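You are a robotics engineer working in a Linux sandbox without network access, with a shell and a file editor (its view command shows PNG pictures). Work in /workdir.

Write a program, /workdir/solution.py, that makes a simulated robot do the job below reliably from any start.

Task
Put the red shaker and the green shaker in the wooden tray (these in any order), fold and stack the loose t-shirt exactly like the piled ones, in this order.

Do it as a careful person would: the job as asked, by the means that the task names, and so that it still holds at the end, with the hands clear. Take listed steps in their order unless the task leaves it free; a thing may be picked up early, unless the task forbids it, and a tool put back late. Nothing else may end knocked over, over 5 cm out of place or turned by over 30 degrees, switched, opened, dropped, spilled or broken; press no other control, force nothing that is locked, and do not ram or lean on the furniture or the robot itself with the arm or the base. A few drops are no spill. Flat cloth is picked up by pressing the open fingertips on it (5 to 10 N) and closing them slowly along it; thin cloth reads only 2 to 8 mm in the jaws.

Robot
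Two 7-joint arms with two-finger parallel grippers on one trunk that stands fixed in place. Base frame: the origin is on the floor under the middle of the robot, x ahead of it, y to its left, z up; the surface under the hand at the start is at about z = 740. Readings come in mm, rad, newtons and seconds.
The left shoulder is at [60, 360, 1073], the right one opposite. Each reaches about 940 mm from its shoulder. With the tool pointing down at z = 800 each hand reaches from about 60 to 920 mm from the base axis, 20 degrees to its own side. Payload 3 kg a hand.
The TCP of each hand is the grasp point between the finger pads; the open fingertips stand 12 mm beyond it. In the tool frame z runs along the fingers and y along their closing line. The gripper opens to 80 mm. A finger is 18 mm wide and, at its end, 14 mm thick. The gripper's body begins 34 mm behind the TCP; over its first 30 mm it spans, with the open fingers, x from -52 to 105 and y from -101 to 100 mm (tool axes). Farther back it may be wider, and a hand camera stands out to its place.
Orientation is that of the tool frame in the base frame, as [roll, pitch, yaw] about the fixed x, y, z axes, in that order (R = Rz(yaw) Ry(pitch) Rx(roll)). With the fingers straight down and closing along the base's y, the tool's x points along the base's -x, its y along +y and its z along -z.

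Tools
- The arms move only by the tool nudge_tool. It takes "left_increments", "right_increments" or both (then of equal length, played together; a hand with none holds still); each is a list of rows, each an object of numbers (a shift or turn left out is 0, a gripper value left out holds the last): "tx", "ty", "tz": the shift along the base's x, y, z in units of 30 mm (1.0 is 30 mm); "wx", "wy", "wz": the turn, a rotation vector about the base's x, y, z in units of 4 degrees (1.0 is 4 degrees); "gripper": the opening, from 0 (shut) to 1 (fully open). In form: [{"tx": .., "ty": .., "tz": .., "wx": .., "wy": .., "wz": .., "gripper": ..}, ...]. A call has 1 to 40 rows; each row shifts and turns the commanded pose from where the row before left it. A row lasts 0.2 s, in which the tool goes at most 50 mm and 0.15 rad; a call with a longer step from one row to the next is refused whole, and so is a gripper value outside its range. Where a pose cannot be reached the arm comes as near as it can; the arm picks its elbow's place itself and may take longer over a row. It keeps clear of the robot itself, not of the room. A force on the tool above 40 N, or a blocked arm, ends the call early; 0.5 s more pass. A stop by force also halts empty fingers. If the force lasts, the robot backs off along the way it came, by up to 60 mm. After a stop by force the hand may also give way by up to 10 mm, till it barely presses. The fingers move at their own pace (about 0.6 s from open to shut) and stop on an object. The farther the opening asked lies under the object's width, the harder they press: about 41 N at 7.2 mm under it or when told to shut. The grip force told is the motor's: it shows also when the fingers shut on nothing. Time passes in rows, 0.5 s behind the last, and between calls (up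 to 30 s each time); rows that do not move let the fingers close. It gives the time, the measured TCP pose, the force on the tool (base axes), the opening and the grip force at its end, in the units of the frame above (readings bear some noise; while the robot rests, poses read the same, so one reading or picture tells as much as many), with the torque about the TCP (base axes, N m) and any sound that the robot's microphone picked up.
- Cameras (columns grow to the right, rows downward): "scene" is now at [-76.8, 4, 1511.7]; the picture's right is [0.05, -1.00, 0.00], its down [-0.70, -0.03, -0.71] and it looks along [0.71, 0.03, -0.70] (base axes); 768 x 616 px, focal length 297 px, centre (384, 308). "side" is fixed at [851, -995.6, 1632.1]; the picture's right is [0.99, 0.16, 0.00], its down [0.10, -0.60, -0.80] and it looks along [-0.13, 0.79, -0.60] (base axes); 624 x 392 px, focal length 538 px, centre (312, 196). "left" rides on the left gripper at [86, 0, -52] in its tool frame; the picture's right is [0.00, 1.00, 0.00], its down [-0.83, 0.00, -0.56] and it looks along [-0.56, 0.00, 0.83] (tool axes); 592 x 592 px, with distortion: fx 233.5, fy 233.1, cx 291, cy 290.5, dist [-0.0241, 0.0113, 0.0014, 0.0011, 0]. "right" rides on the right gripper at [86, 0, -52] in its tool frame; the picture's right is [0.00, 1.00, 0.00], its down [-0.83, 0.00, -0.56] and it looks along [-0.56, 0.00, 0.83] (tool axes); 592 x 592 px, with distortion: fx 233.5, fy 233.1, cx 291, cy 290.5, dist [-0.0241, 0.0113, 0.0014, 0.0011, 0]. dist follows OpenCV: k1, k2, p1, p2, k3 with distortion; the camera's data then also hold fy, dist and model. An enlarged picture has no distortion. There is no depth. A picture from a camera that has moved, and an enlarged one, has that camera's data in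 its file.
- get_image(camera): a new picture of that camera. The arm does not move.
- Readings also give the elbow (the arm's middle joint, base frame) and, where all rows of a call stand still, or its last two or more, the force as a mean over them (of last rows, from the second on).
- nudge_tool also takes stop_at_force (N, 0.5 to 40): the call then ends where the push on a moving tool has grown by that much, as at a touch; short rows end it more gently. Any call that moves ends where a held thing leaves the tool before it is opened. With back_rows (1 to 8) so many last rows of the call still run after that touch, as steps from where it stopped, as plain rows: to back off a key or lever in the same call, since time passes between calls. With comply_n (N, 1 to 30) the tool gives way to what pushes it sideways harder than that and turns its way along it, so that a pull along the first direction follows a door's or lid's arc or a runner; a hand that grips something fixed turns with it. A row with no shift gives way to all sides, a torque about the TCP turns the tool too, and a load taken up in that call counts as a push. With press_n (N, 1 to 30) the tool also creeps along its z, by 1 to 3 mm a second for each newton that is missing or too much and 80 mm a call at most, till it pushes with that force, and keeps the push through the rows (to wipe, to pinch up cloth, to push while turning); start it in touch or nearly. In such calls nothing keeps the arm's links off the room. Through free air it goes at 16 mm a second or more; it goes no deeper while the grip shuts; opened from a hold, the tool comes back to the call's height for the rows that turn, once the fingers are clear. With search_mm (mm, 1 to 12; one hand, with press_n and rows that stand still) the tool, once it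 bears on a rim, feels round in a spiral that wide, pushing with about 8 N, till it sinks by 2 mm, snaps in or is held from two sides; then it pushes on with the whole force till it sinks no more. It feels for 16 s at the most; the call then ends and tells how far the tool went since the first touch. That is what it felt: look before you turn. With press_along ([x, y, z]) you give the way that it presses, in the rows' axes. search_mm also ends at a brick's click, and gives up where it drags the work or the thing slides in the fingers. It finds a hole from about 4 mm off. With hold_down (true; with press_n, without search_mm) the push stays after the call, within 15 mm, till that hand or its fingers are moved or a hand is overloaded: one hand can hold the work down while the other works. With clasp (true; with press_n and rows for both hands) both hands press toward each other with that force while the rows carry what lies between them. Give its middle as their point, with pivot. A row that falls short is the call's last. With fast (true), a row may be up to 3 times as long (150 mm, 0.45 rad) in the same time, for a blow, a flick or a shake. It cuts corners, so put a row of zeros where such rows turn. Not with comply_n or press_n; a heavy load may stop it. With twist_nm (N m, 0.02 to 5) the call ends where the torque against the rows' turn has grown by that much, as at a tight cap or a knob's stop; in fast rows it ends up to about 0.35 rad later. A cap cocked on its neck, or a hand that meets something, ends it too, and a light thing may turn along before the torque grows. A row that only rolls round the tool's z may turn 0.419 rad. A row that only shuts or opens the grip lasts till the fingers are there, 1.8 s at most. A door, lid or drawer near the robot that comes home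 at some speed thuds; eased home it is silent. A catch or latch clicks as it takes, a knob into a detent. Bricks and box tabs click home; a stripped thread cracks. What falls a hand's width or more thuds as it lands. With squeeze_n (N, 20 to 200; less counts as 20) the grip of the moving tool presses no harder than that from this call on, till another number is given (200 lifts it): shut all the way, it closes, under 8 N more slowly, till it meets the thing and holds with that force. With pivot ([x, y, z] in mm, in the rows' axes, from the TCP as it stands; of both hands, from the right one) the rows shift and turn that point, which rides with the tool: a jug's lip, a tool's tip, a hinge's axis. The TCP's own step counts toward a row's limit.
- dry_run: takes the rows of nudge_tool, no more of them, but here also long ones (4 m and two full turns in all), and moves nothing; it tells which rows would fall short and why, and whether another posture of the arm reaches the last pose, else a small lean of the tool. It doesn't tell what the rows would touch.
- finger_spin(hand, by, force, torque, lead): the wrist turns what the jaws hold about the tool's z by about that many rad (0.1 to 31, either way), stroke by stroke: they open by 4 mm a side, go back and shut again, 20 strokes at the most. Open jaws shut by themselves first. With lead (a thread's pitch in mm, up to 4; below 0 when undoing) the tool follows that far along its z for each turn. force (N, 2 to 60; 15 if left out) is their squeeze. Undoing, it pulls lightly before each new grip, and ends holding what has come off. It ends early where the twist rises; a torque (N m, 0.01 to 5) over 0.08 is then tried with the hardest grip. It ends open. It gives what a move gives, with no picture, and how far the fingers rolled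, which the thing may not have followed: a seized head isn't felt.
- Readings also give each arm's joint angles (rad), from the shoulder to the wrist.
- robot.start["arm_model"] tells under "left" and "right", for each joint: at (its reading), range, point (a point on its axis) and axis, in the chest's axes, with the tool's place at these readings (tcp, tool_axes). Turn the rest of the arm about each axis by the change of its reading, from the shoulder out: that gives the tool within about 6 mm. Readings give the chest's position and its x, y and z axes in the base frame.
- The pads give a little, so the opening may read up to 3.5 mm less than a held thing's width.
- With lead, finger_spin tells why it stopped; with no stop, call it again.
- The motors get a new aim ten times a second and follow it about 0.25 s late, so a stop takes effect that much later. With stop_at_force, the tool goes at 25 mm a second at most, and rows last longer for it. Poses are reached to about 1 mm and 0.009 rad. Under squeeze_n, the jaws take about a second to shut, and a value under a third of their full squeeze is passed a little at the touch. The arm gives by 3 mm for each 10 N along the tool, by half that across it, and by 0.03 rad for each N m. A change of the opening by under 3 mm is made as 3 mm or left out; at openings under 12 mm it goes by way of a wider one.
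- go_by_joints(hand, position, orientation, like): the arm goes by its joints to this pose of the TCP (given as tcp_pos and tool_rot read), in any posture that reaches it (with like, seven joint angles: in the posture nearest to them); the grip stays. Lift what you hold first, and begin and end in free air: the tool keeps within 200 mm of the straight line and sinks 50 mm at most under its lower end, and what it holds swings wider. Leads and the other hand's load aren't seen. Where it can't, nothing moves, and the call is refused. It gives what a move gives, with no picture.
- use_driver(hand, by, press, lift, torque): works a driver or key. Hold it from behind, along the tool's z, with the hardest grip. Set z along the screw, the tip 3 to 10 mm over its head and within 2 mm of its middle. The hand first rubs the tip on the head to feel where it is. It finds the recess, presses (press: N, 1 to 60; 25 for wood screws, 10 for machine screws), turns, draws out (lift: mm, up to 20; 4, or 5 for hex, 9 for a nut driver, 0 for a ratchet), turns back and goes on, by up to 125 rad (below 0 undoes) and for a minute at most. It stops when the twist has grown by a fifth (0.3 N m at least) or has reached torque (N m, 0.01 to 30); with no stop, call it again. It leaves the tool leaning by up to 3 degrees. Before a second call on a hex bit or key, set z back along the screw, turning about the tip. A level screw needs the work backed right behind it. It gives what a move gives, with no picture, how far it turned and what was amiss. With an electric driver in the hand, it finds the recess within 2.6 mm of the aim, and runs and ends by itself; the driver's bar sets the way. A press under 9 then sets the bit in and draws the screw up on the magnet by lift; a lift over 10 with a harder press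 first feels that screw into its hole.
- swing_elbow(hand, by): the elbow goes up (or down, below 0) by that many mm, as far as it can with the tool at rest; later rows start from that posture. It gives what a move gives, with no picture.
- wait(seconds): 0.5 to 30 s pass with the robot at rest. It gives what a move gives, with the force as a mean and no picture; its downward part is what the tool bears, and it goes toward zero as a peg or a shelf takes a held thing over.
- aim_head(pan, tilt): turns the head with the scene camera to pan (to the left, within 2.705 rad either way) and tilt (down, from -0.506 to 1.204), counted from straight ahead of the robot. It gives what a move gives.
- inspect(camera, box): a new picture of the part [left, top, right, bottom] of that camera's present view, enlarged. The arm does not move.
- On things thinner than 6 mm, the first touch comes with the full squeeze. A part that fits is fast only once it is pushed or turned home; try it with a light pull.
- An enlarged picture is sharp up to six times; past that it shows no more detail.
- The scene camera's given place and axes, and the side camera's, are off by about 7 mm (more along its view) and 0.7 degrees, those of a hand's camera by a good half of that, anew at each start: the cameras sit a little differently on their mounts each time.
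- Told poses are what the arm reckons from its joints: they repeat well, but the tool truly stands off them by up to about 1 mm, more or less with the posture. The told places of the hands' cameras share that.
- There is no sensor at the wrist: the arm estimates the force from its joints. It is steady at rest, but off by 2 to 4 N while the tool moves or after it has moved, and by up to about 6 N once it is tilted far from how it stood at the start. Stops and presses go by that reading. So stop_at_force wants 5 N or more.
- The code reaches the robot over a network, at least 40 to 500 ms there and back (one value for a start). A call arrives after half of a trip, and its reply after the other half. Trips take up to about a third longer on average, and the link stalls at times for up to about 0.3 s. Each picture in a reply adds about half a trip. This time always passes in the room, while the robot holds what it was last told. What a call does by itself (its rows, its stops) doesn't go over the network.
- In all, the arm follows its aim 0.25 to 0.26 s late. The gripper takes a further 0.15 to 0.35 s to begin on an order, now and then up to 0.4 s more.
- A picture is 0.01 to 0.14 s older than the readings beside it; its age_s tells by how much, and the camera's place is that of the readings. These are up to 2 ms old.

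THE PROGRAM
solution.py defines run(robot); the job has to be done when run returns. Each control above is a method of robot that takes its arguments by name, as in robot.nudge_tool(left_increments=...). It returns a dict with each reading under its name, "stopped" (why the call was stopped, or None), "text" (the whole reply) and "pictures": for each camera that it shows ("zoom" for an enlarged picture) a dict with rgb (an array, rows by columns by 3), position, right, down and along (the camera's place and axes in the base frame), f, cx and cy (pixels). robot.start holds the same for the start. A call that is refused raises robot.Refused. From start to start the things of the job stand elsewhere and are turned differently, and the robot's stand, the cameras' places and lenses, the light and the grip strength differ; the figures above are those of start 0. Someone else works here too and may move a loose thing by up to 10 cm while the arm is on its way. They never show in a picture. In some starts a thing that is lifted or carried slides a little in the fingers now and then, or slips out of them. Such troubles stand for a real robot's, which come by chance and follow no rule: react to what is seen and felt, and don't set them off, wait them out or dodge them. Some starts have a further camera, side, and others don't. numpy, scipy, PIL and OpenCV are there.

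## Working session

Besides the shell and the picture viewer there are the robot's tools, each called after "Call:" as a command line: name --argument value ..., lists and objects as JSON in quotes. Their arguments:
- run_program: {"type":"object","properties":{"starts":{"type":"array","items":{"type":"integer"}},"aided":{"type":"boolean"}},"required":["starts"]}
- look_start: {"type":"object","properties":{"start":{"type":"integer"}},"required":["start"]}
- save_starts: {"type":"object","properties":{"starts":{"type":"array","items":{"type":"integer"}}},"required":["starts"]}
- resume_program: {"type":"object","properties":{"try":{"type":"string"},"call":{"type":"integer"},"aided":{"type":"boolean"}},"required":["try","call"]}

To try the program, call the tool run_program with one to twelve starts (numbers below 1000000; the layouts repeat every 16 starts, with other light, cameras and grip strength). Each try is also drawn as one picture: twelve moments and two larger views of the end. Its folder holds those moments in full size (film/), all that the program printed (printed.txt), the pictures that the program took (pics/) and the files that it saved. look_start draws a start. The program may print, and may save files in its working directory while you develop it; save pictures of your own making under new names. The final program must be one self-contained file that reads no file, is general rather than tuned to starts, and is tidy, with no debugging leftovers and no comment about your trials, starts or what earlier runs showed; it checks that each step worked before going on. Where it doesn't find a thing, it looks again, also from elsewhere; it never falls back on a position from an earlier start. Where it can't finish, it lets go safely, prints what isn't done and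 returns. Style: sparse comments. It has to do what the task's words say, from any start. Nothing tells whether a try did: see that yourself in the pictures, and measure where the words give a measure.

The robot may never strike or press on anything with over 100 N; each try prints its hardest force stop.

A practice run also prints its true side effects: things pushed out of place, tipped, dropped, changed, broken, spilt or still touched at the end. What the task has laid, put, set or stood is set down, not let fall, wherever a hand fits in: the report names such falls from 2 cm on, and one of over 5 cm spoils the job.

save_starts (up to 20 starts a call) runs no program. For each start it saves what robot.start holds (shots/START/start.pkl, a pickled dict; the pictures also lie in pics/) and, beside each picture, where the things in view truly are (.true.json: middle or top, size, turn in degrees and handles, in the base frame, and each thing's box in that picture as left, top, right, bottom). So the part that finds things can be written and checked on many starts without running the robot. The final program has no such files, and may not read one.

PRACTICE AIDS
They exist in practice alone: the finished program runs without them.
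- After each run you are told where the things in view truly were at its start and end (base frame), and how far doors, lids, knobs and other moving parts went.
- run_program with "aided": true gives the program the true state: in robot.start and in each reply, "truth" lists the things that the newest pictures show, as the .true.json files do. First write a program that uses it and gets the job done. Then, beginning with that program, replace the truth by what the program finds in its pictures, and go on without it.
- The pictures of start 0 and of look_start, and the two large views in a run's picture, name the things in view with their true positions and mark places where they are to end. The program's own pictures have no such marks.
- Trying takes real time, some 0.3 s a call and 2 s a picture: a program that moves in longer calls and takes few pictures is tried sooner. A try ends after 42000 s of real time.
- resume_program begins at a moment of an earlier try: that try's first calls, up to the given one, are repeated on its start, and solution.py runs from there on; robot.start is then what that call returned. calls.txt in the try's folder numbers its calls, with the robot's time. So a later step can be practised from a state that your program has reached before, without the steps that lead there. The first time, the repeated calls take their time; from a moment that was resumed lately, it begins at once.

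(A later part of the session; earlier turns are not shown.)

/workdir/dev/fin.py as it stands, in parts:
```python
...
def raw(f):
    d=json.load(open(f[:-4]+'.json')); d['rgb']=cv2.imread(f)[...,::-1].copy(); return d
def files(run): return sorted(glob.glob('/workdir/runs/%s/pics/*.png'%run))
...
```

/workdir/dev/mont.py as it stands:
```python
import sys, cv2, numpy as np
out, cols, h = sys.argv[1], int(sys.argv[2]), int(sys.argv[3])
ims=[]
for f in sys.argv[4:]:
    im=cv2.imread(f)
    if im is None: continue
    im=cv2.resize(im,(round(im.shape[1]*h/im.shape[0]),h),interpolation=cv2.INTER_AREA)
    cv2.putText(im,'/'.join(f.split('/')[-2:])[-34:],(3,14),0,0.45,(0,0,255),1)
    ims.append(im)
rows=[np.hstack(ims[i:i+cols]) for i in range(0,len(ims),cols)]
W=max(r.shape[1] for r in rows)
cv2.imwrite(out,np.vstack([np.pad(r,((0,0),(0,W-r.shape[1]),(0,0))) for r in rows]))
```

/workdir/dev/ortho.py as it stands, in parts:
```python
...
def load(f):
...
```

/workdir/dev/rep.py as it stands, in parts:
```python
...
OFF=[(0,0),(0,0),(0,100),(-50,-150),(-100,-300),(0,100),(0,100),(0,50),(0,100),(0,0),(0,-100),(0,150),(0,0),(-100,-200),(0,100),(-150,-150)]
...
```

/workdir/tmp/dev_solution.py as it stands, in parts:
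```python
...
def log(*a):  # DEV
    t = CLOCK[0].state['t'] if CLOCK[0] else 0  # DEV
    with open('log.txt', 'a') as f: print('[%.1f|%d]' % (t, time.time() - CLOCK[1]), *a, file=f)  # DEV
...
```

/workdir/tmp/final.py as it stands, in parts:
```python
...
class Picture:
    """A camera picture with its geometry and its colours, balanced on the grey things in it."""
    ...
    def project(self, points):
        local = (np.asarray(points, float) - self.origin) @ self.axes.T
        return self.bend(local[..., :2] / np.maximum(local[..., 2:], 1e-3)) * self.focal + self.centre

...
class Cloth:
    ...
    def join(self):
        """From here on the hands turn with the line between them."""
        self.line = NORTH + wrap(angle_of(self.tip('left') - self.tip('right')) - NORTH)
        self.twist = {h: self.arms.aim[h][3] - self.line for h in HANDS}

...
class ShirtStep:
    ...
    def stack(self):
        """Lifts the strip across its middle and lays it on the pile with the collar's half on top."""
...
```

View /workdir/tmp/m.png

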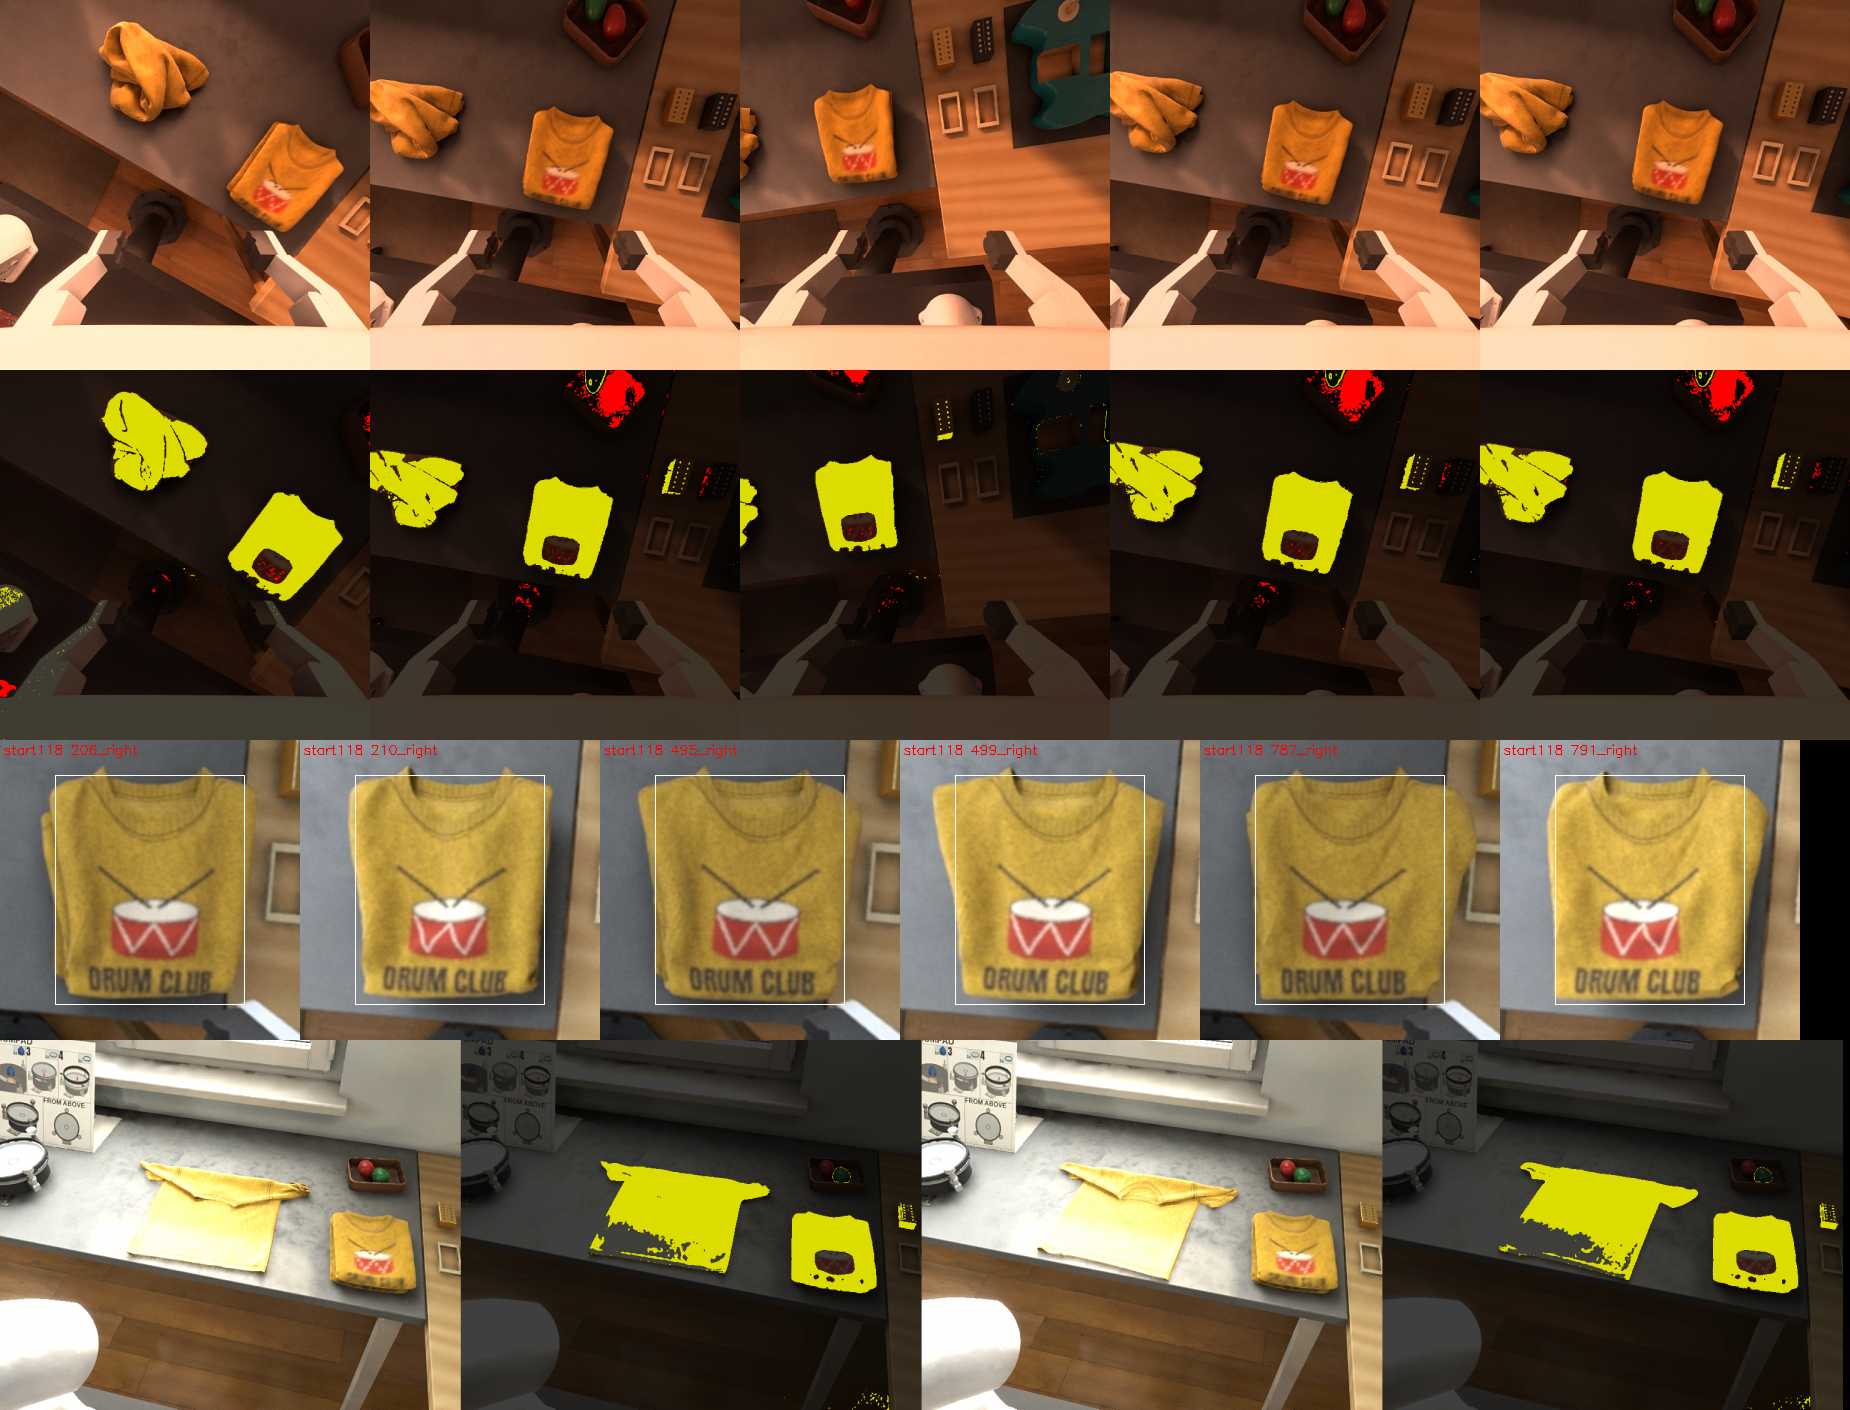

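Call:
save_starts --starts '[1000,1001,1002,1003,1004,1005,1006,1007,1008,1009,1010,1011,1012,1013,1014,1015,1016,1017,1018,1019]'

```text
shots/1000: start.pkl, pics/000_scene.true.json, pics/000_right.true.json, pics/000_left.true.json, pics/000_side.true.json
shots/1001: start.pkl, pics/000_scene.true.json, pics/000_right.true.json, pics/000_left.true.json, pics/000_side.true.json
shots/1002: start.pkl, pics/000_scene.true.json, pics/000_right.true.json, pics/000_left.true.json, pics/000_side.true.json
shots/1003: start.pkl, pics/000_scene.true.json, pics/000_right.true.json, pics/000_left.true.json, pics/000_side.true.json
shots/1004: start.pkl, pics/000_scene.true.json, pics/000_right.true.json, pics/000_left.true.json, pics/000_side.true.json
shots/1005: start.pkl, pics/000_scene.true.json, pics/000_right.true.json, pics/000_left.true.json, pics/000_side.true.json
shots/1006: start.pkl, pics/000_scene.true.json, pics/000_right.true.json, pics/000_left.true.json, pics/000_side.true.json
shots/1007: start.pkl, pics/000_scene.true.json, pics/000_right.true.json, pics/000_left.true.json, pics/000_side.true.json
shots/1008: start.pkl, pics/000_scene.true.json, pics/000_right.true.json, pics/000_left.true.json, pics/000_side.true.json
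shots/1009: start.pkl, pics/000_scene.true.json, pics/000_right.true.json, pics/000_left.true.json, pics/000_side.true.json
shots/1010: start.pkl, pics/000_scene.true.json, pics/000_right.true.json, pics/000_left.true.json, pics/000_side.true.json
shots/1011: start.pkl, pics/000_scene.true.json, pics/000_right.true.json, pics/000_left.true.json, pics/000_side.true.json
shots/1012: start.pkl, pics/000_scene.true.json, pics/000_right.true.json, pics/000_left.true.json, pics/000_side.true.json
shots/1013: start.pkl, pics/000_scene.true.json, pics/000_right.true.json, pics/000_left.true.json, pics/000_side.true.json
shots/1014: start.pkl, pics/000_scene.true.json, pics/000_right.true.json, pics/000_left.true.json, pics/000_side.true.json
shots/1015: start.pkl, pics/000_scene.true.json, pics/000_right.true.json, pics/000_left.true.json, pics/000_side.true.json
shots/1016: start.pkl, pics/000_scene.true.json, pics/000_right.true.json, pics/000_left.true.json, pics/000_side.true.json
shots/1017: start.pkl, pics/000_scene.true.json, pics/000_right.true.json, pics/000_left.true.json, pics/000_side.true.json
shots/1018: start.pkl, pics/000_scene.true.json, pics/000_right.true.json, pics/000_left.true.json, pics/000_side.true.json
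shots/1019: start.pkl, pics/000_scene.true.json, pics/000_right.true.json, pics/000_left.true.json, pics/000_side.true.json
```

```bash
cd /workdir; ls shots | tr '\n' ' '; ls runs/022_start123/pics | grep 'left.png\|right.png' | tr '\n' ' '; python dev/mont.py tmp/m.png 5 370 runs/022_start123/pics/00[0-9]_scene.png $(ls runs/022_start123/pics/*_left.png | sed -n '2p;3p;7p;8p;9p;10p;11p') $(ls runs/022_start123/pics/*_right.png | tail -1); python - <<'E'
import glob,os
fs=sorted(glob.glob('/workdir/runs/022_start118/pics/*.png'))[4:]
L=[l.split() for l in open('/workdir/runs/022_start118/calls.txt')]
k=0; out=[]
for l in L:
    if l[3] in('inspect','get_image'): out.append('\n[%s]'%os.path.basename(fs[k])[:3]); k+=1
    else: out.append('%s:%s'%(l[3][:2],l[1]))
for line in ' '.join(out).split('\n'):
    if line[1:4] in ('147','352','363','398','409','443','580','590','902','911'): print(line)
E
```

```text
0 1 10 1000 1001 1002 1003 1004 1005 1006 1007 1008 1009 1010 1011 1012 1013 1014 1015 1016 1017 1018 1019 11 12 13 14 15 2 3 4 5 6 7 8 9 000_left.png 000_right.png 007_left.png 008_right.png 011_left.png 012_right.png 014_left.png 015_right.png 018_left.png 019_right.png 032_right.png 035_right.png 041_right.png 056_right.png 058_right.png 065_right.png 079_left.png 084_right.png 091_left.png 290_left.png 395_left.png 533_left.png 601_left.png 625_left.png 649_left.png 761_left.png [147] go:275.3 go:279.3 nu:282.9 nu:285.0 nu:287.0 nu:293.3 nu:297.0 nu:298.4 nu:303.1 nu:305.6 nu:311.1 
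[352] go:862.6 nu:867.5 nu:869.5 nu:871.6 nu:873.7 nu:876.8 nu:880.4 nu:885.3 
[363] go:889.8 go:892.9 nu:895.0 nu:897.0 nu:899.4 nu:902.9 nu:906.3 nu:912.0 
[398] go:989.9 nu:995.5 nu:999.0 nu:1001.0 nu:1003.3 nu:1006.5 nu:1009.5 nu:1015.1 
[409] go:1020.6 go:1024.6 nu:1027.5 nu:1029.5 nu:1031.7 nu:1034.5 nu:1038.6 nu:1043.7 
[443] go:1121.1 go:1125.6 nu:1128.4 nu:1130.5 nu:1134.2 nu:1138.4 nu:1140.5 nu:1145.1 nu:1148.1 nu:1153.7 
[580] go:1543.9 go:1547.8 nu:1551.0 nu:1553.1 nu:1555.1 nu:1557.8 nu:1562.1 nu:1567.9 
[590] go:1572.9 go:1576.3 nu:1579.4 nu:1581.5 nu:1583.7 nu:1586.2 nu:1589.4 nu:1594.6 
[902] go:2510.6 go:2514.7 nu:2516.8 nu:2518.8 nu:2521.3 nu:2524.9 nu:2530.4 
[911] go:2536.1 go:2540.2 nu:2543.0 nu:2545.6 nu:2548.9 nu:2552.6 nu:2554.5 nu:2558.5 nu:2561.1 nu:2566.5 
```

View /workdir/tmp/m.png

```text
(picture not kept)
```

```bash
cd /workdir; cat > tmp/t9.py <<'E'
import sys; sys.path.insert(0,'/workdir/dev')
from rep import *
np.set_printoptions(precision=2,suppress=True,linewidth=200)
def table_px(d,k):
    off=np.array(OFF[k]); g=np.stack(np.meshgrid(np.arange(470,950,12.),np.arange(-120,480,12.)),-1).reshape(-1,2)+off
    p=S.Picture(d); P=np.column_stack([g,np.full(len(g),740.)]); q=p.project(P); ok=((P-p.origin)@p.axes[2]>50)&(q>2).all(1)&(q<p.size-3).all(1)
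    if 'fy' in d and p.dist.any(): ok&=q[:,1]<p.centre[1]+0.22*p.focal[1]
    return p,q[ok].astype(int)
rows=[]
def add(tag,d,k):
    p,q=table_px(d,k)
    if len(q)<200: return
    a,b=p.warm[q[:,1],q[:,0]],p.blueless[q[:,1],q[:,0]]; rgb=p.rgb[q[:,1],q[:,0]].astype(float); keep=(b<np.percentile(b,55))
    raw_=np.log(rgb[keep]+6)
    rows.append((tag,np.median(a[keep]),np.median(b[keep]),np.median(raw_[:,0]-raw_[:,1]),np.median(raw_[:,1]-raw_[:,2]),np.percentile(rgb[:,1],50),np.percentile(rgb[:,1],95),np.median(p.rgb.mean(2)),p.rgb.mean()))
for s in sorted(map(int,os.listdir('shots'))):
    st=pickle.load(open('shots/%d/start.pkl'%s,'rb'))
    for cam in ('scene','left','right'): add('%d %s'%(s,cam),st['pictures'][cam],s%16)
for run in sorted(os.listdir('runs')):
    if run[:3] not in ('019','020','021','022') or not run.split('start')[1].isdigit(): continue
    fs=files(run); z=[f for f in fs if 'zoom' in f]; k=int(run.split('start')[1])%16
    for f in [z[1],z[5],[f for f in fs if f.endswith('scene.png')][1],[f for f in fs if f.endswith('right.png')][-1],[f for f in fs if f.endswith('left.png')][-1]]: add(run[4:]+' '+os.path.basename(f)[:-4],raw(f),k)
pickle.dump(rows,open('tmp/casts.pkl','wb'))
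A=np.array([r[1:] for r in rows]); print(len(rows),'raw cast pct',np.percentile(A[:,2:4],[0,2,10,50,90,98,100],axis=0).T)
for r in sorted(rows,key=lambda r:-math.hypot(r[1],r[2]))[:12]: print('%-22s'%r[0],np.array(r[1:]))
print('brightest')
for r in sorted(rows,key=lambda r:-r[6])[:12]: print('%-22s'%r[0],np.array(r[1:]))
for r in rows:
    if r[0].startswith(('start123','start104')): print('%-22s'%r[0],np.array(r[1:]))
E
timeout 400 python tmp/t9.py
```

```text
288 raw cast pct [[-0.14 -0.06 -0.04  0.01  0.06  0.09  0.4 ]
 [-0.11 -0.06 -0.02  0.02  0.07  0.1   0.25]]
start113 125_right     [  0.4    0.25   0.4    0.25  65.   135.65  68.    91.09]
10 right               [ -0.1   -0.1   -0.05  -0.08 143.   167.   101.    98.36]
10 scene               [ -0.07  -0.08  -0.08  -0.11 130.   192.   117.67 117.45]
14 scene               [ -0.03  -0.06  -0.04  -0.04 128.   170.   126.67 122.27]
10 left                [ -0.06  -0.04  -0.04  -0.09 142.   180.   121.   117.35]
start123 005_zoom      [ -0.03  -0.06   0.     0.04 233.   255.   139.   142.57]
1013 right             [ -0.04  -0.05   0.01   0.01 137.   232.   138.33 129.75]
1013 scene             [ -0.04  -0.04   0.02  -0.   204.   255.   169.   160.63]
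14 right               [ -0.03  -0.04  -0.02   0.    93.   142.   107.67 101.79]
start105 086_zoom      [ -0.03  -0.05   0.02   0.01 158.   215.   107.   113.59]
start48 005_scene      [ -0.03  -0.05  -0.01  -0.01 151.   180.   132.   125.64]
start105 005_zoom      [ -0.03  -0.05   0.02   0.01 155.   215.05  96.   104.35]
brightest
1013 scene             [ -0.04  -0.04   0.02  -0.   204.   255.   169.   160.63]
start123 005_zoom      [ -0.03  -0.06   0.     0.04 233.   255.   139.   142.57]
1009 scene             [ -0.02  -0.01   0.05   0.03 184.5  254.   130.   138.16]
start123 086_zoom      [ -0.03  -0.04   0.     0.05 214.   254.   133.33 138.1 ]
1006 right             [ -0.01  -0.03   0.04   0.07 161.   251.25 137.67 132.01]
1010 right             [ -0.03  -0.03  -0.04  -0.05 164.   244.   140.   130.08]
start104 006_zoom      [ -0.02  -0.03   0.06   0.04 200.   244.   144.67 141.5 ]
start123 004_scene     [ -0.03  -0.02   0.     0.05 198.   241.   128.67 132.3 ]
1004 scene             [ -0.03  -0.02  -0.01   0.01 183.5  238.   152.33 146.09]
1006 left              [ -0.02  -0.02   0.05   0.06 187.   238.   135.33 126.29]
0 right                [ -0.01  -0.02   0.03   0.04 187.   237.   132.33 122.12]
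1013 left              [ -0.03  -0.02   0.02   0.01 176.   234.   148.   133.78]
start104 006_zoom      [ -0.02  -0.03   0.06   0.04 200.   244.   144.67 141.5 ]
start104 092_zoom      [ -0.02  -0.03   0.06   0.04 192.   233.   147.67 140.65]
start104 005_scene     [ -0.02  -0.02   0.06   0.04 166.   210.   138.67 128.98]
start104 185_right     [ -0.01  -0.01  -0.01  -0.01 145.   163.   129.67 124.54]
start104 621_left      [ -0.01  -0.01   0.     0.01 135.   200.   126.33 144.  ]
start123 005_zoom      [ -0.03  -0.06   0.     0.04 233.   255.   139.   142.57]
start123 086_zoom      [ -0.03  -0.04   0.     0.05 214.   254.   133.33 138.1 ]
start123 004_scene     [ -0.03  -0.02   0.     0.05 198.   241.   128.67 132.3 ]
start123 084_right     [ -0.01  -0.     0.01   0.05 141.   175.55  99.67 110.44]
start123 761_left      [ -0.01  -0.     0.06   0.07 160.   208.   139.   153.18]
```

```bash
cd /workdir; ls; ls src dev; wc -l src/*.py solution.py; cat dev/build.sh dev/final.sh
```

```text
__pycache__
bare.png
dev
pics
runs
shots
solution.py
src
start0
tmp
dev:
build.sh
cs.py
e1.py
e10.py
e11.py
e2.py
e3.py
e4.py
e5.py
e6.py
e7.py
e8.py
e9.py
fin.py
final.sh
hangt.py
lg.sh
lib0.py
mkresume.py
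mock.py
mockr.py
mont.py
o1.py
ortho.py
pk.py
r1.py
r2.py
rep.py
seq.py
seq2.py
stages.py
state.py
stk.py
t1.py
t_cal.py
t_cal2.py
t_col.py
t_dec.py
t_edge.py
t_fit.py
t_flap.py
t_hang.py
t_map.py
t_pile.py
t_sh.py
t_side.py
t_side2.py
trails.py
truth.py
x.py
xlib.py

src:
a2_calib.py
a_core.py
b_shakers.py
c_bench.py
d_shape.py
e_cloth.py
f_shirt.py
g_job.py
z_dev.py
   116 src/a2_calib.py
   352 src/a_core.py
   109 src/b_shakers.py
   273 src/c_bench.py
   225 src/d_shape.py
   263 src/e_cloth.py
   386 src/f_shirt.py
    29 src/g_job.py
    45 src/z_dev.py
  1709 solution.py
  3507 total
#!/bin/bash
cd /workdir; cat src/a_core.py src/a2_calib.py src/b_shakers.py src/c_bench.py $(ls src/[d-x]_*.py 2>/dev/null) src/z_dev.py "$@" > solution.py; python3 -m py_compile solution.py
#!/bin/bash
cd /workdir; cat src/a_core.py src/a2_calib.py src/b_shakers.py src/c_bench.py src/[d-x]_*.py | grep -v '# DEV$' > tmp/final.py
python3 - <<'P'
import re
s=open('/workdir/tmp/final.py').read()
s=re.sub(r'\n+(# -{20,} )',r'\n\n\n\1',s).rstrip()+'\n'
open('/workdir/solution.py','w').write(s)
P
python3 -m py_compile solution.py
```

```bash
cd /workdir; grep -rIl -E "17:38|You have until|UTC" runs/022* 2>/dev/null | head; ls runs | tail -15; ls runs/022_start116; cat src/a_core.py
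```

```text
021_start109
021_start110
021_start111
022_start112
022_start113
022_start114
022_start115
022_start116
022_start118
022_start120
022_start121
022_start123
022_start125
022_start127
022_start132
calls.txt
film
film.png
pics
printed.txt
solution.py
"""Puts two egg shakers in a tray, then spreads, folds and stacks a t-shirt."""
import copy
import itertools
import math
import re
import pickle, time, traceback  # DEV

import cv2
import numpy as np
from scipy import ndimage, optimize, spatial
from scipy.spatial.transform import Rotation

HANDS = ('left', 'right')
SIDE = {'left': 1.0, 'right': -1.0}
OTHER = {'left': 'right', 'right': 'left'}
FINGERTIP = 12.0
FULL_OPENING = 80.0
ROW_TIME, ROW_SHIFT, ROW_TURN = 0.2, 48.0, 0.145
ARM_LENGTH, HAND_LENGTH, WRIST_OFFSET = 719.0, 207.0, 88.0
COMPASS = np.array([(math.cos(a), math.sin(a)) for a in np.linspace(0, 2 * math.pi, 48, endpoint=False)])
HAND_CAMERA = (86.0, 0.0, -52.0)
HAND_HULL = np.array([(x, y, z) for x in (-52, 0, 45) for y in (-101, -50, 0, 50, 101) for z in (-34, -110)]
                     + [(x, y, z) for x, z in ((85, -34), (108, -50), (108, -80)) for y in (-25, 25)]
                     + [(x, y, -280) for x in (-60, 60) for y in (-60, 60)], float)


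class Trouble(Exception):
    """A step did not work out."""


def unit(v):
    v = np.asarray(v, float)
    return v / max(np.linalg.norm(v), 1e-9)


def heading(angle):
    return np.array([math.cos(angle), math.sin(angle)])


def angle_of(v):
    return math.atan2(v[1], v[0])


def leftward(v):
    return np.array([-v[1], v[0]])


def wrap(angle, period=2 * math.pi):
    return (angle + period / 2) % period - period / 2


def pose(xy, z, yaw=0.0, lean=(0.0, 0.0)):
    """Fingers down, closing along y turned by yaw, then leant so that they point towards lean (rad)."""
    return np.array([xy[0], xy[1], z, yaw, lean[0], lean[1]], float)


def shifted(p, xy=(0.0, 0.0), z=0.0):
    return p + np.array([xy[0], xy[1], z, 0.0, 0.0, 0.0])


def rotation(p):
    return (Rotation.from_rotvec([p[5], -p[4], 0.0]) * Rotation.from_euler('z', p[3])
            * Rotation.from_euler('y', math.pi))


# ---------------------------------------------------------------- arms

class Arms:
    """Plays paths of poses on both arms and keeps track of what they were told."""

    def __init__(self, robot):
        self.robot = robot
        self.state = dict(robot.start)
        chest = np.array(self.state['chest position'])
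        self.shoulder = {h: chest + np.array(robot.start['arm_model'][h]['point'][0]) for h in HANDS}
        self.aim = {h: self.measured(h, 0.0) for h in HANDS}
        self.shut = dict.fromkeys(HANDS, False)
        self.mounts = {}

    def note(self, reply):
        self.state.update(reply)
        return reply

    def opening(self, hand):
        return self.state[hand + '_opening']

    def force(self, hand):
        return np.array(self.state[hand + '_wrist_force'])

    def measured(self, hand, near_yaw):
        turn = Rotation.from_euler('xyz', self.state[hand + '_tool_rot'])
        along = turn.apply([0, 0, 1])
        lean = unit(along[:2]) * math.acos(np.clip(-along[2], -1, 1))
        upright = Rotation.from_rotvec([lean[1], -lean[0], 0.0]).inv() * turn
        yaw = near_yaw + wrap(angle_of(upright.apply([-1, 0, 0])) - near_yaw)
        tcp = self.state[hand + '_tcp_pos']
        return pose(tcp, tcp[2], yaw, lean)

    def bearing(self, hand, xy):
        return angle_of(np.asarray(xy[:2]) - self.shoulder[hand][:2])

    def slack(self, hand, p):
        """By how many mm the arm is longer than it needs to be for this pose."""
        along = rotation(p).apply([0, 0, 1])
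        back = self.shoulder[hand] - (p[:3] - HAND_LENGTH * along)
        wrist = back - WRIST_OFFSET * unit(back - (back @ along) * along)
        return ARM_LENGTH - np.linalg.norm(wrist)

    def yaw_near(self, hand, xy, yaw, wanted, period=math.pi):
        """The yaw equal to the given one (modulo period) that the wrist allows, nearest to the wanted."""
        middle = self.bearing(hand, xy) - SIDE[hand] * 0.785
        options = [middle + wrap(yaw - middle, period) + k * period for k in (-1, 0, 1)]
        return min(options, key=lambda y: abs(y - wanted) + 100 * max(0.0, abs(y - middle) - 2.6))

    def plan(self, steps):
        """Cuts steps into steps of one row. A step holds poses under 'left' and 'right',
        openings (mm) under 'grip', and a 'speed' or a number of 'rows'."""
        now = {h: self.aim[h] for h in HANDS if any(h in s or h in s.get('grip', ()) for s in steps)}
        path = []
        for step in steps:
            goal = {h: step.get(h, p) for h, p in now.items()}
            shift = max(np.linalg.norm(goal[h][:3] - p[:3]) for h, p in now.items())
            per_row = min(ROW_SHIFT, step.get('speed', math.inf) * ROW_TIME)
            count = max(step.get('rows', 1), math.ceil(shift / per_row - 1e-6))
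            count = max(count, math.ceil(max(np.abs(goal[h] - p)[3:].max() for h, p in now.items()) / ROW_TURN - 1e-6))
            while max(self.row_turn(p, goal[h], count) for h, p in now.items()) > ROW_TURN + 0.003:
                count += 1
            for k in range(1, count + 1):
                path.append({h: p + (goal[h] - p) * k / count for h, p in now.items()})
            path[-count]['grip'] = step.get('grip', {})
            now = goal
        return path

    def rows(self, path):
        rows = {}
        for hand in (h for h in HANDS if h in path[0]):
            poses = [self.aim[hand]] + [step[hand] for step in path]
            rows[hand + '_increments'] = [self.row(a, b) for a, b in zip(poses, poses[1:])]
            for row, step in zip(rows[hand + '_increments'], path):
                if hand in step.get('grip', ()):
                    row['gripper'] = min(1.0, step['grip'][hand] / FULL_OPENING)
        return rows

    def feasible(self, *steps):
        try:
            text = self.robot.dry_run(**self.rows(self.plan(steps)[:40]))['text']
        except self.robot.Refused:
            return False
        log('dry', text[:300])  # DEV
        return 'short by' not in text

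    def arrived(self, hand, p, within=5.0):
        found = self.measured(hand, p[3])
        return np.linalg.norm(found[:3] - p[:3]) < within and np.abs(found[3:] - p[3:]).max() < within / 50

    def play(self, *steps, **options):
        """Gives the reason if the robot stopped on the way. Past a row that falls short, it goes on."""
        path = self.plan(steps)
        while path:
            lead = self.plan(path[:1])
            part = (lead + path[1:])[:40]
            reply = self.note(self.robot.nudge_tool(**self.rows(part), **options))
            short = re.search(r'as far as the arm can: rows? (\d+)', reply['text'])
            done = min(int(short.group(1)), len(part)) if short else len(part)
            for step in part[:done]:
                self.shut.update({h: opening == 0 for h, opening in step.get('grip', {}).items()})
            for hand in (h for h in HANDS if h in part[0]):
                told = part[done - 1][hand]
                if short or reply['stopped'] or np.abs(told - self.measured(hand, told[3]))[:3].max() > 6: log(hand, 'told', told, 'off', self.measured(hand, told[3]) - told, (reply['stopped'] or '')[:110], [l[60:] for l in reply['text'].split('\n') if 'reach' in l and hand in l[:6]])  # DEV
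                astray = short or reply['stopped'] or 'press_n' in options or not self.arrived(hand, told, 3)
                self.aim[hand] = self.measured(hand, told[3]) if astray else told
            if reply['stopped']:
                return reply['stopped']
            path = path[max(1, done - len(lead) + 1):]
        return None

    def posture(self, hand, p, splay):
        """Roughly the joint angles for a pose with the elbow up, swung outward by splay."""
        bearing, reach = self.bearing(hand, p), np.linalg.norm(p[:2] - self.shoulder[hand][:2])
        upright = [-SIDE[hand] * bearing, np.interp(reach, [360, 800], [-0.6, 0.8]), 0.0,
                   np.interp(reach, [360, 560, 800], [2.5, 2.1, 1.0]), 0.0, 1.1, SIDE[hand] * (p[3] - bearing)]
        return upright + splay * np.array([1.15, 0.0, -1.0, 0.0, -0.65, 0.0, 0.55])

    def travel(self, hand, p, splay=0.0):
        """Goes to a pose in free air by the joints, which leaves them room for the moves that follow."""
        try:
            self.note(self.robot.go_by_joints(hand=hand, position=p[:3].tolist(),
                                              orientation=rotation(p).as_euler('xyz').tolist(),
                                              like=self.posture(hand, p, splay).tolist()))
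        except self.robot.Refused:
            log('travel refused', hand, p)  # DEV
            self.play({hand: p})
            return
        log('travel', hand, p, np.array(self.state[hand + '_joint angles']), self.state['stopped'] or '', self.measured(hand, p[3]) - p)  # DEV
        self.aim[hand] = p if self.arrived(hand, p, 3) else self.measured(hand, p[3])

    @staticmethod
    def row(a, b):
        turn = np.degrees((rotation(b) * rotation(a).inv()).as_rotvec()) / 4
        values = [*((b[:3] - a[:3]) / 30), *turn]
        return {k: float(v) for k, v in zip(('tx', 'ty', 'tz', 'wx', 'wy', 'wz'), values) if abs(v) > 1e-7}

    @staticmethod
    def row_turn(a, b, count):
        turns = [rotation(a + (b - a) * k / count) for k in range(count + 1)]
        return max((q * p.inv()).magnitude() for p, q in zip(turns, turns[1:]))

    def picture(self, camera, box=None):
        if box is None:
            reply = self.robot.get_image(camera=camera)
        else:
            reply = self.robot.inspect(camera=camera, box=[int(round(v)) for v in box])
        data = self.note(reply)['pictures'][camera if box is None else 'zoom']
        keep(self, data, camera)  # DEV
        return Picture(data).corrected(self.mounts.get(camera, np.zeros(6)))


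# ---------------------------------------------------------------- pictures

class Picture:
    """A camera picture with its geometry and its colours, balanced on the grey things in it."""

    def __init__(self, data):
        self.rgb = np.asarray(data['rgb'])
        self.origin = np.array(data['position'], float)
        self.axes = np.array([data['right'], data['down'], data['along']], float)
        self.focal = np.array([data['f'], data.get('fy', data['f'])], float)
        self.centre = np.array([data['cx'], data['cy']], float)
        self.dist = np.array(data.get('dist', [0.0] * 5), float)
        self.size = np.array(self.rgb.shape[1::-1])
        level = np.log(cv2.GaussianBlur(self.rgb.astype(np.float32), (0, 0), 0.8) + 6)
        warm, blueless = level[..., 0] - level[..., 1], level[..., 1] - level[..., 2]
        grey = (np.hypot(warm, blueless) < 0.22) & (self.rgb.max(2) < 235) & (self.rgb.min(2) > 30)
        if grey.sum() > 500:
            warm, blueless = warm - np.median(warm[grey]), blueless - np.median(blueless[grey])
        self.warm, self.blueless, self.light = warm, blueless, level.mean(2)

    def corrected(self, error):
        picture = copy.copy(self)
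        picture.origin = self.origin + error[:3] @ self.axes
        picture.axes = Rotation.from_rotvec(error[3:]).as_matrix() @ self.axes
        return picture

    def upright(self):
        """The same picture in a frame in which a plane that faces the robot is level: x up, z towards the robot."""
        turn, picture = np.array([[0, 0, -1], [0, 1, 0], [1, 0, 0]]), copy.copy(self)
        picture.origin, picture.axes = self.origin @ turn, self.axes @ turn
        return picture

    def colour(self, name):
        a, b = self.warm, self.blueless
        clipped = np.interp(self.rgb[..., 0], [230, 250], [0.0, 1.0])
        if name == 'red':
            return (a > 0.55 - 0.37 * clipped) & (b < 0.5 * a - 0.05 + 0.07 * clipped)
        if name == 'green':
            return (a < -0.25) & (b > 0.15)
        if name == 'yellow':
            glare = np.interp(self.rgb[..., 1], [190, 215, 238, 250], [0.33, 0.22, 0.2, 0.09])
            return (b - a > glare) & (a > -0.1 - 0.2 * clipped) & (self.rgb[..., 2] < 228)
        if name == 'print':
            return (a > 0.33 - 0.15 * clipped) & (b < a + 0.05)
        if name == 'brown':
            return (a > 0.16) & (a < 0.8) & (b > 0.04) & (b < 1.3 * a + 0.1)
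        return np.hypot(a, b) < 0.17

    def bend(self, q):
        k1, k2, p1, p2, k3 = self.dist
        x, y = q[..., 0], q[..., 1]
        r = np.minimum(x * x + y * y, 4.0)
        return np.stack([x * k + 2 * p1 * x * y + p2 * (r + 2 * x * x),
                         y * k + p1 * (r + 2 * y * y) + 2 * p2 * x * y], -1)

    def project(self, points):
        local = (np.asarray(points, float) - self.origin) @ self.axes.T
        return self.bend(local[..., :2] / np.maximum(local[..., 2:], 1e-3)) * self.focal + self.centre

    def rays(self, pixels):
        bent = (np.asarray(pixels, float) - self.centre) / self.focal
        q = bent.copy()
        for _ in range(5):
            q += bent - self.bend(q)
        return np.concatenate([q, np.ones_like(q[..., :1])], -1) @ self.axes

    def on_level(self, pixels, z):
        rays = self.rays(pixels)
        reach = (z - self.origin[2]) / np.minimum(rays[..., 2:], -1e-3)
        return self.origin[:2] + rays[..., :2] * reach

    def onto_level(self, points, z):
        """Where points in space seem to lie on the level z."""
        away = np.asarray(points, float) - self.origin
        return self.origin[:2] + away[..., :2] * (z - self.origin[2]) / away[..., 2:]

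    def box_round(self, points):
        pixels = self.project(points)
        return [*np.clip(pixels.min(0), 0, self.size - 9), *np.clip(pixels.max(0), 8, self.size - 1)]

    def blobs(self, mask, z, least=20):
        """The outlines of a mask's patches, in the picture and on the level z."""
        mask = cv2.morphologyEx(mask.astype(np.uint8), cv2.MORPH_OPEN, np.ones((3, 3), np.uint8))
        found = cv2.findContours(mask, cv2.RETR_EXTERNAL, cv2.CHAIN_APPROX_NONE)[0]
        return [Blob(self, c[:, 0], z) for c in found if cv2.contourArea(c) >= least]


class Blob:
    def __init__(self, picture, pixels, z):
        self.picture, self.pixels, self.z = picture, pixels, z
        self.outline = picture.on_level(pixels, z)
        points = self.outline.astype(np.float32)
        moments = cv2.moments(points)
        self.area = max(abs(moments['m00']), 1e-6)
        self.centre = np.array([moments['m10'], moments['m01']]) / (moments['m00'] or 1e-6)
        self.solidity = self.area / max(cv2.contourArea(cv2.convexHull(points)), 1e-6)
        self.whole = bool(pixels.min() > 0 and (pixels.max(0) < picture.size - 1).all())

    def filled(self):
        mask = np.zeros(self.picture.rgb.shape[:2], np.uint8)
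        return cv2.fillPoly(mask, [self.pixels], 1)

    def share_inside(self, mask):
        hull = cv2.fillPoly(np.zeros(mask.shape, np.uint8), [cv2.convexHull(self.pixels)], 1)
        return mask[hull > 0].mean()

    def share_around(self, mask):
        inner = cv2.dilate(self.filled(), np.ones((7, 7), np.uint8))
        return mask[cv2.dilate(inner, np.ones((7, 7), np.uint8)) > inner].mean()

    def misfit(self, points):
        """By how much the hull of points in space seems to stand out from the outline, all round."""
        return (self.picture.onto_level(points, self.z) @ COMPASS.T).max(0) - (self.outline @ COMPASS.T).max(0)

    def fit(self, model, guess):
        """Fits the hull of model(parameters) to the outline; gives them and the misfit."""
        result = optimize.least_squares(lambda v: self.misfit(model(v)), guess, loss='soft_l1', f_scale=1.5,
                                        max_nfev=40)
        return result.x, float(np.sqrt(np.mean(result.fun ** 2)))


def placed(local, xy, angle, z=0.0):
    """Points given along and across a direction, put at xy."""
    local = np.asarray(local, float)
    world = local.copy()
    world[..., :2] = xy + local[..., :1] * heading(angle) + local[..., 1:2] * leftward(heading(angle))
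    world[..., 2:] += z
    return world


def relative(points, xy, angle):
    away = np.asarray(points, float)[..., :2] - xy
    return np.stack([away @ heading(angle), away @ leftward(heading(angle))], -1)
```

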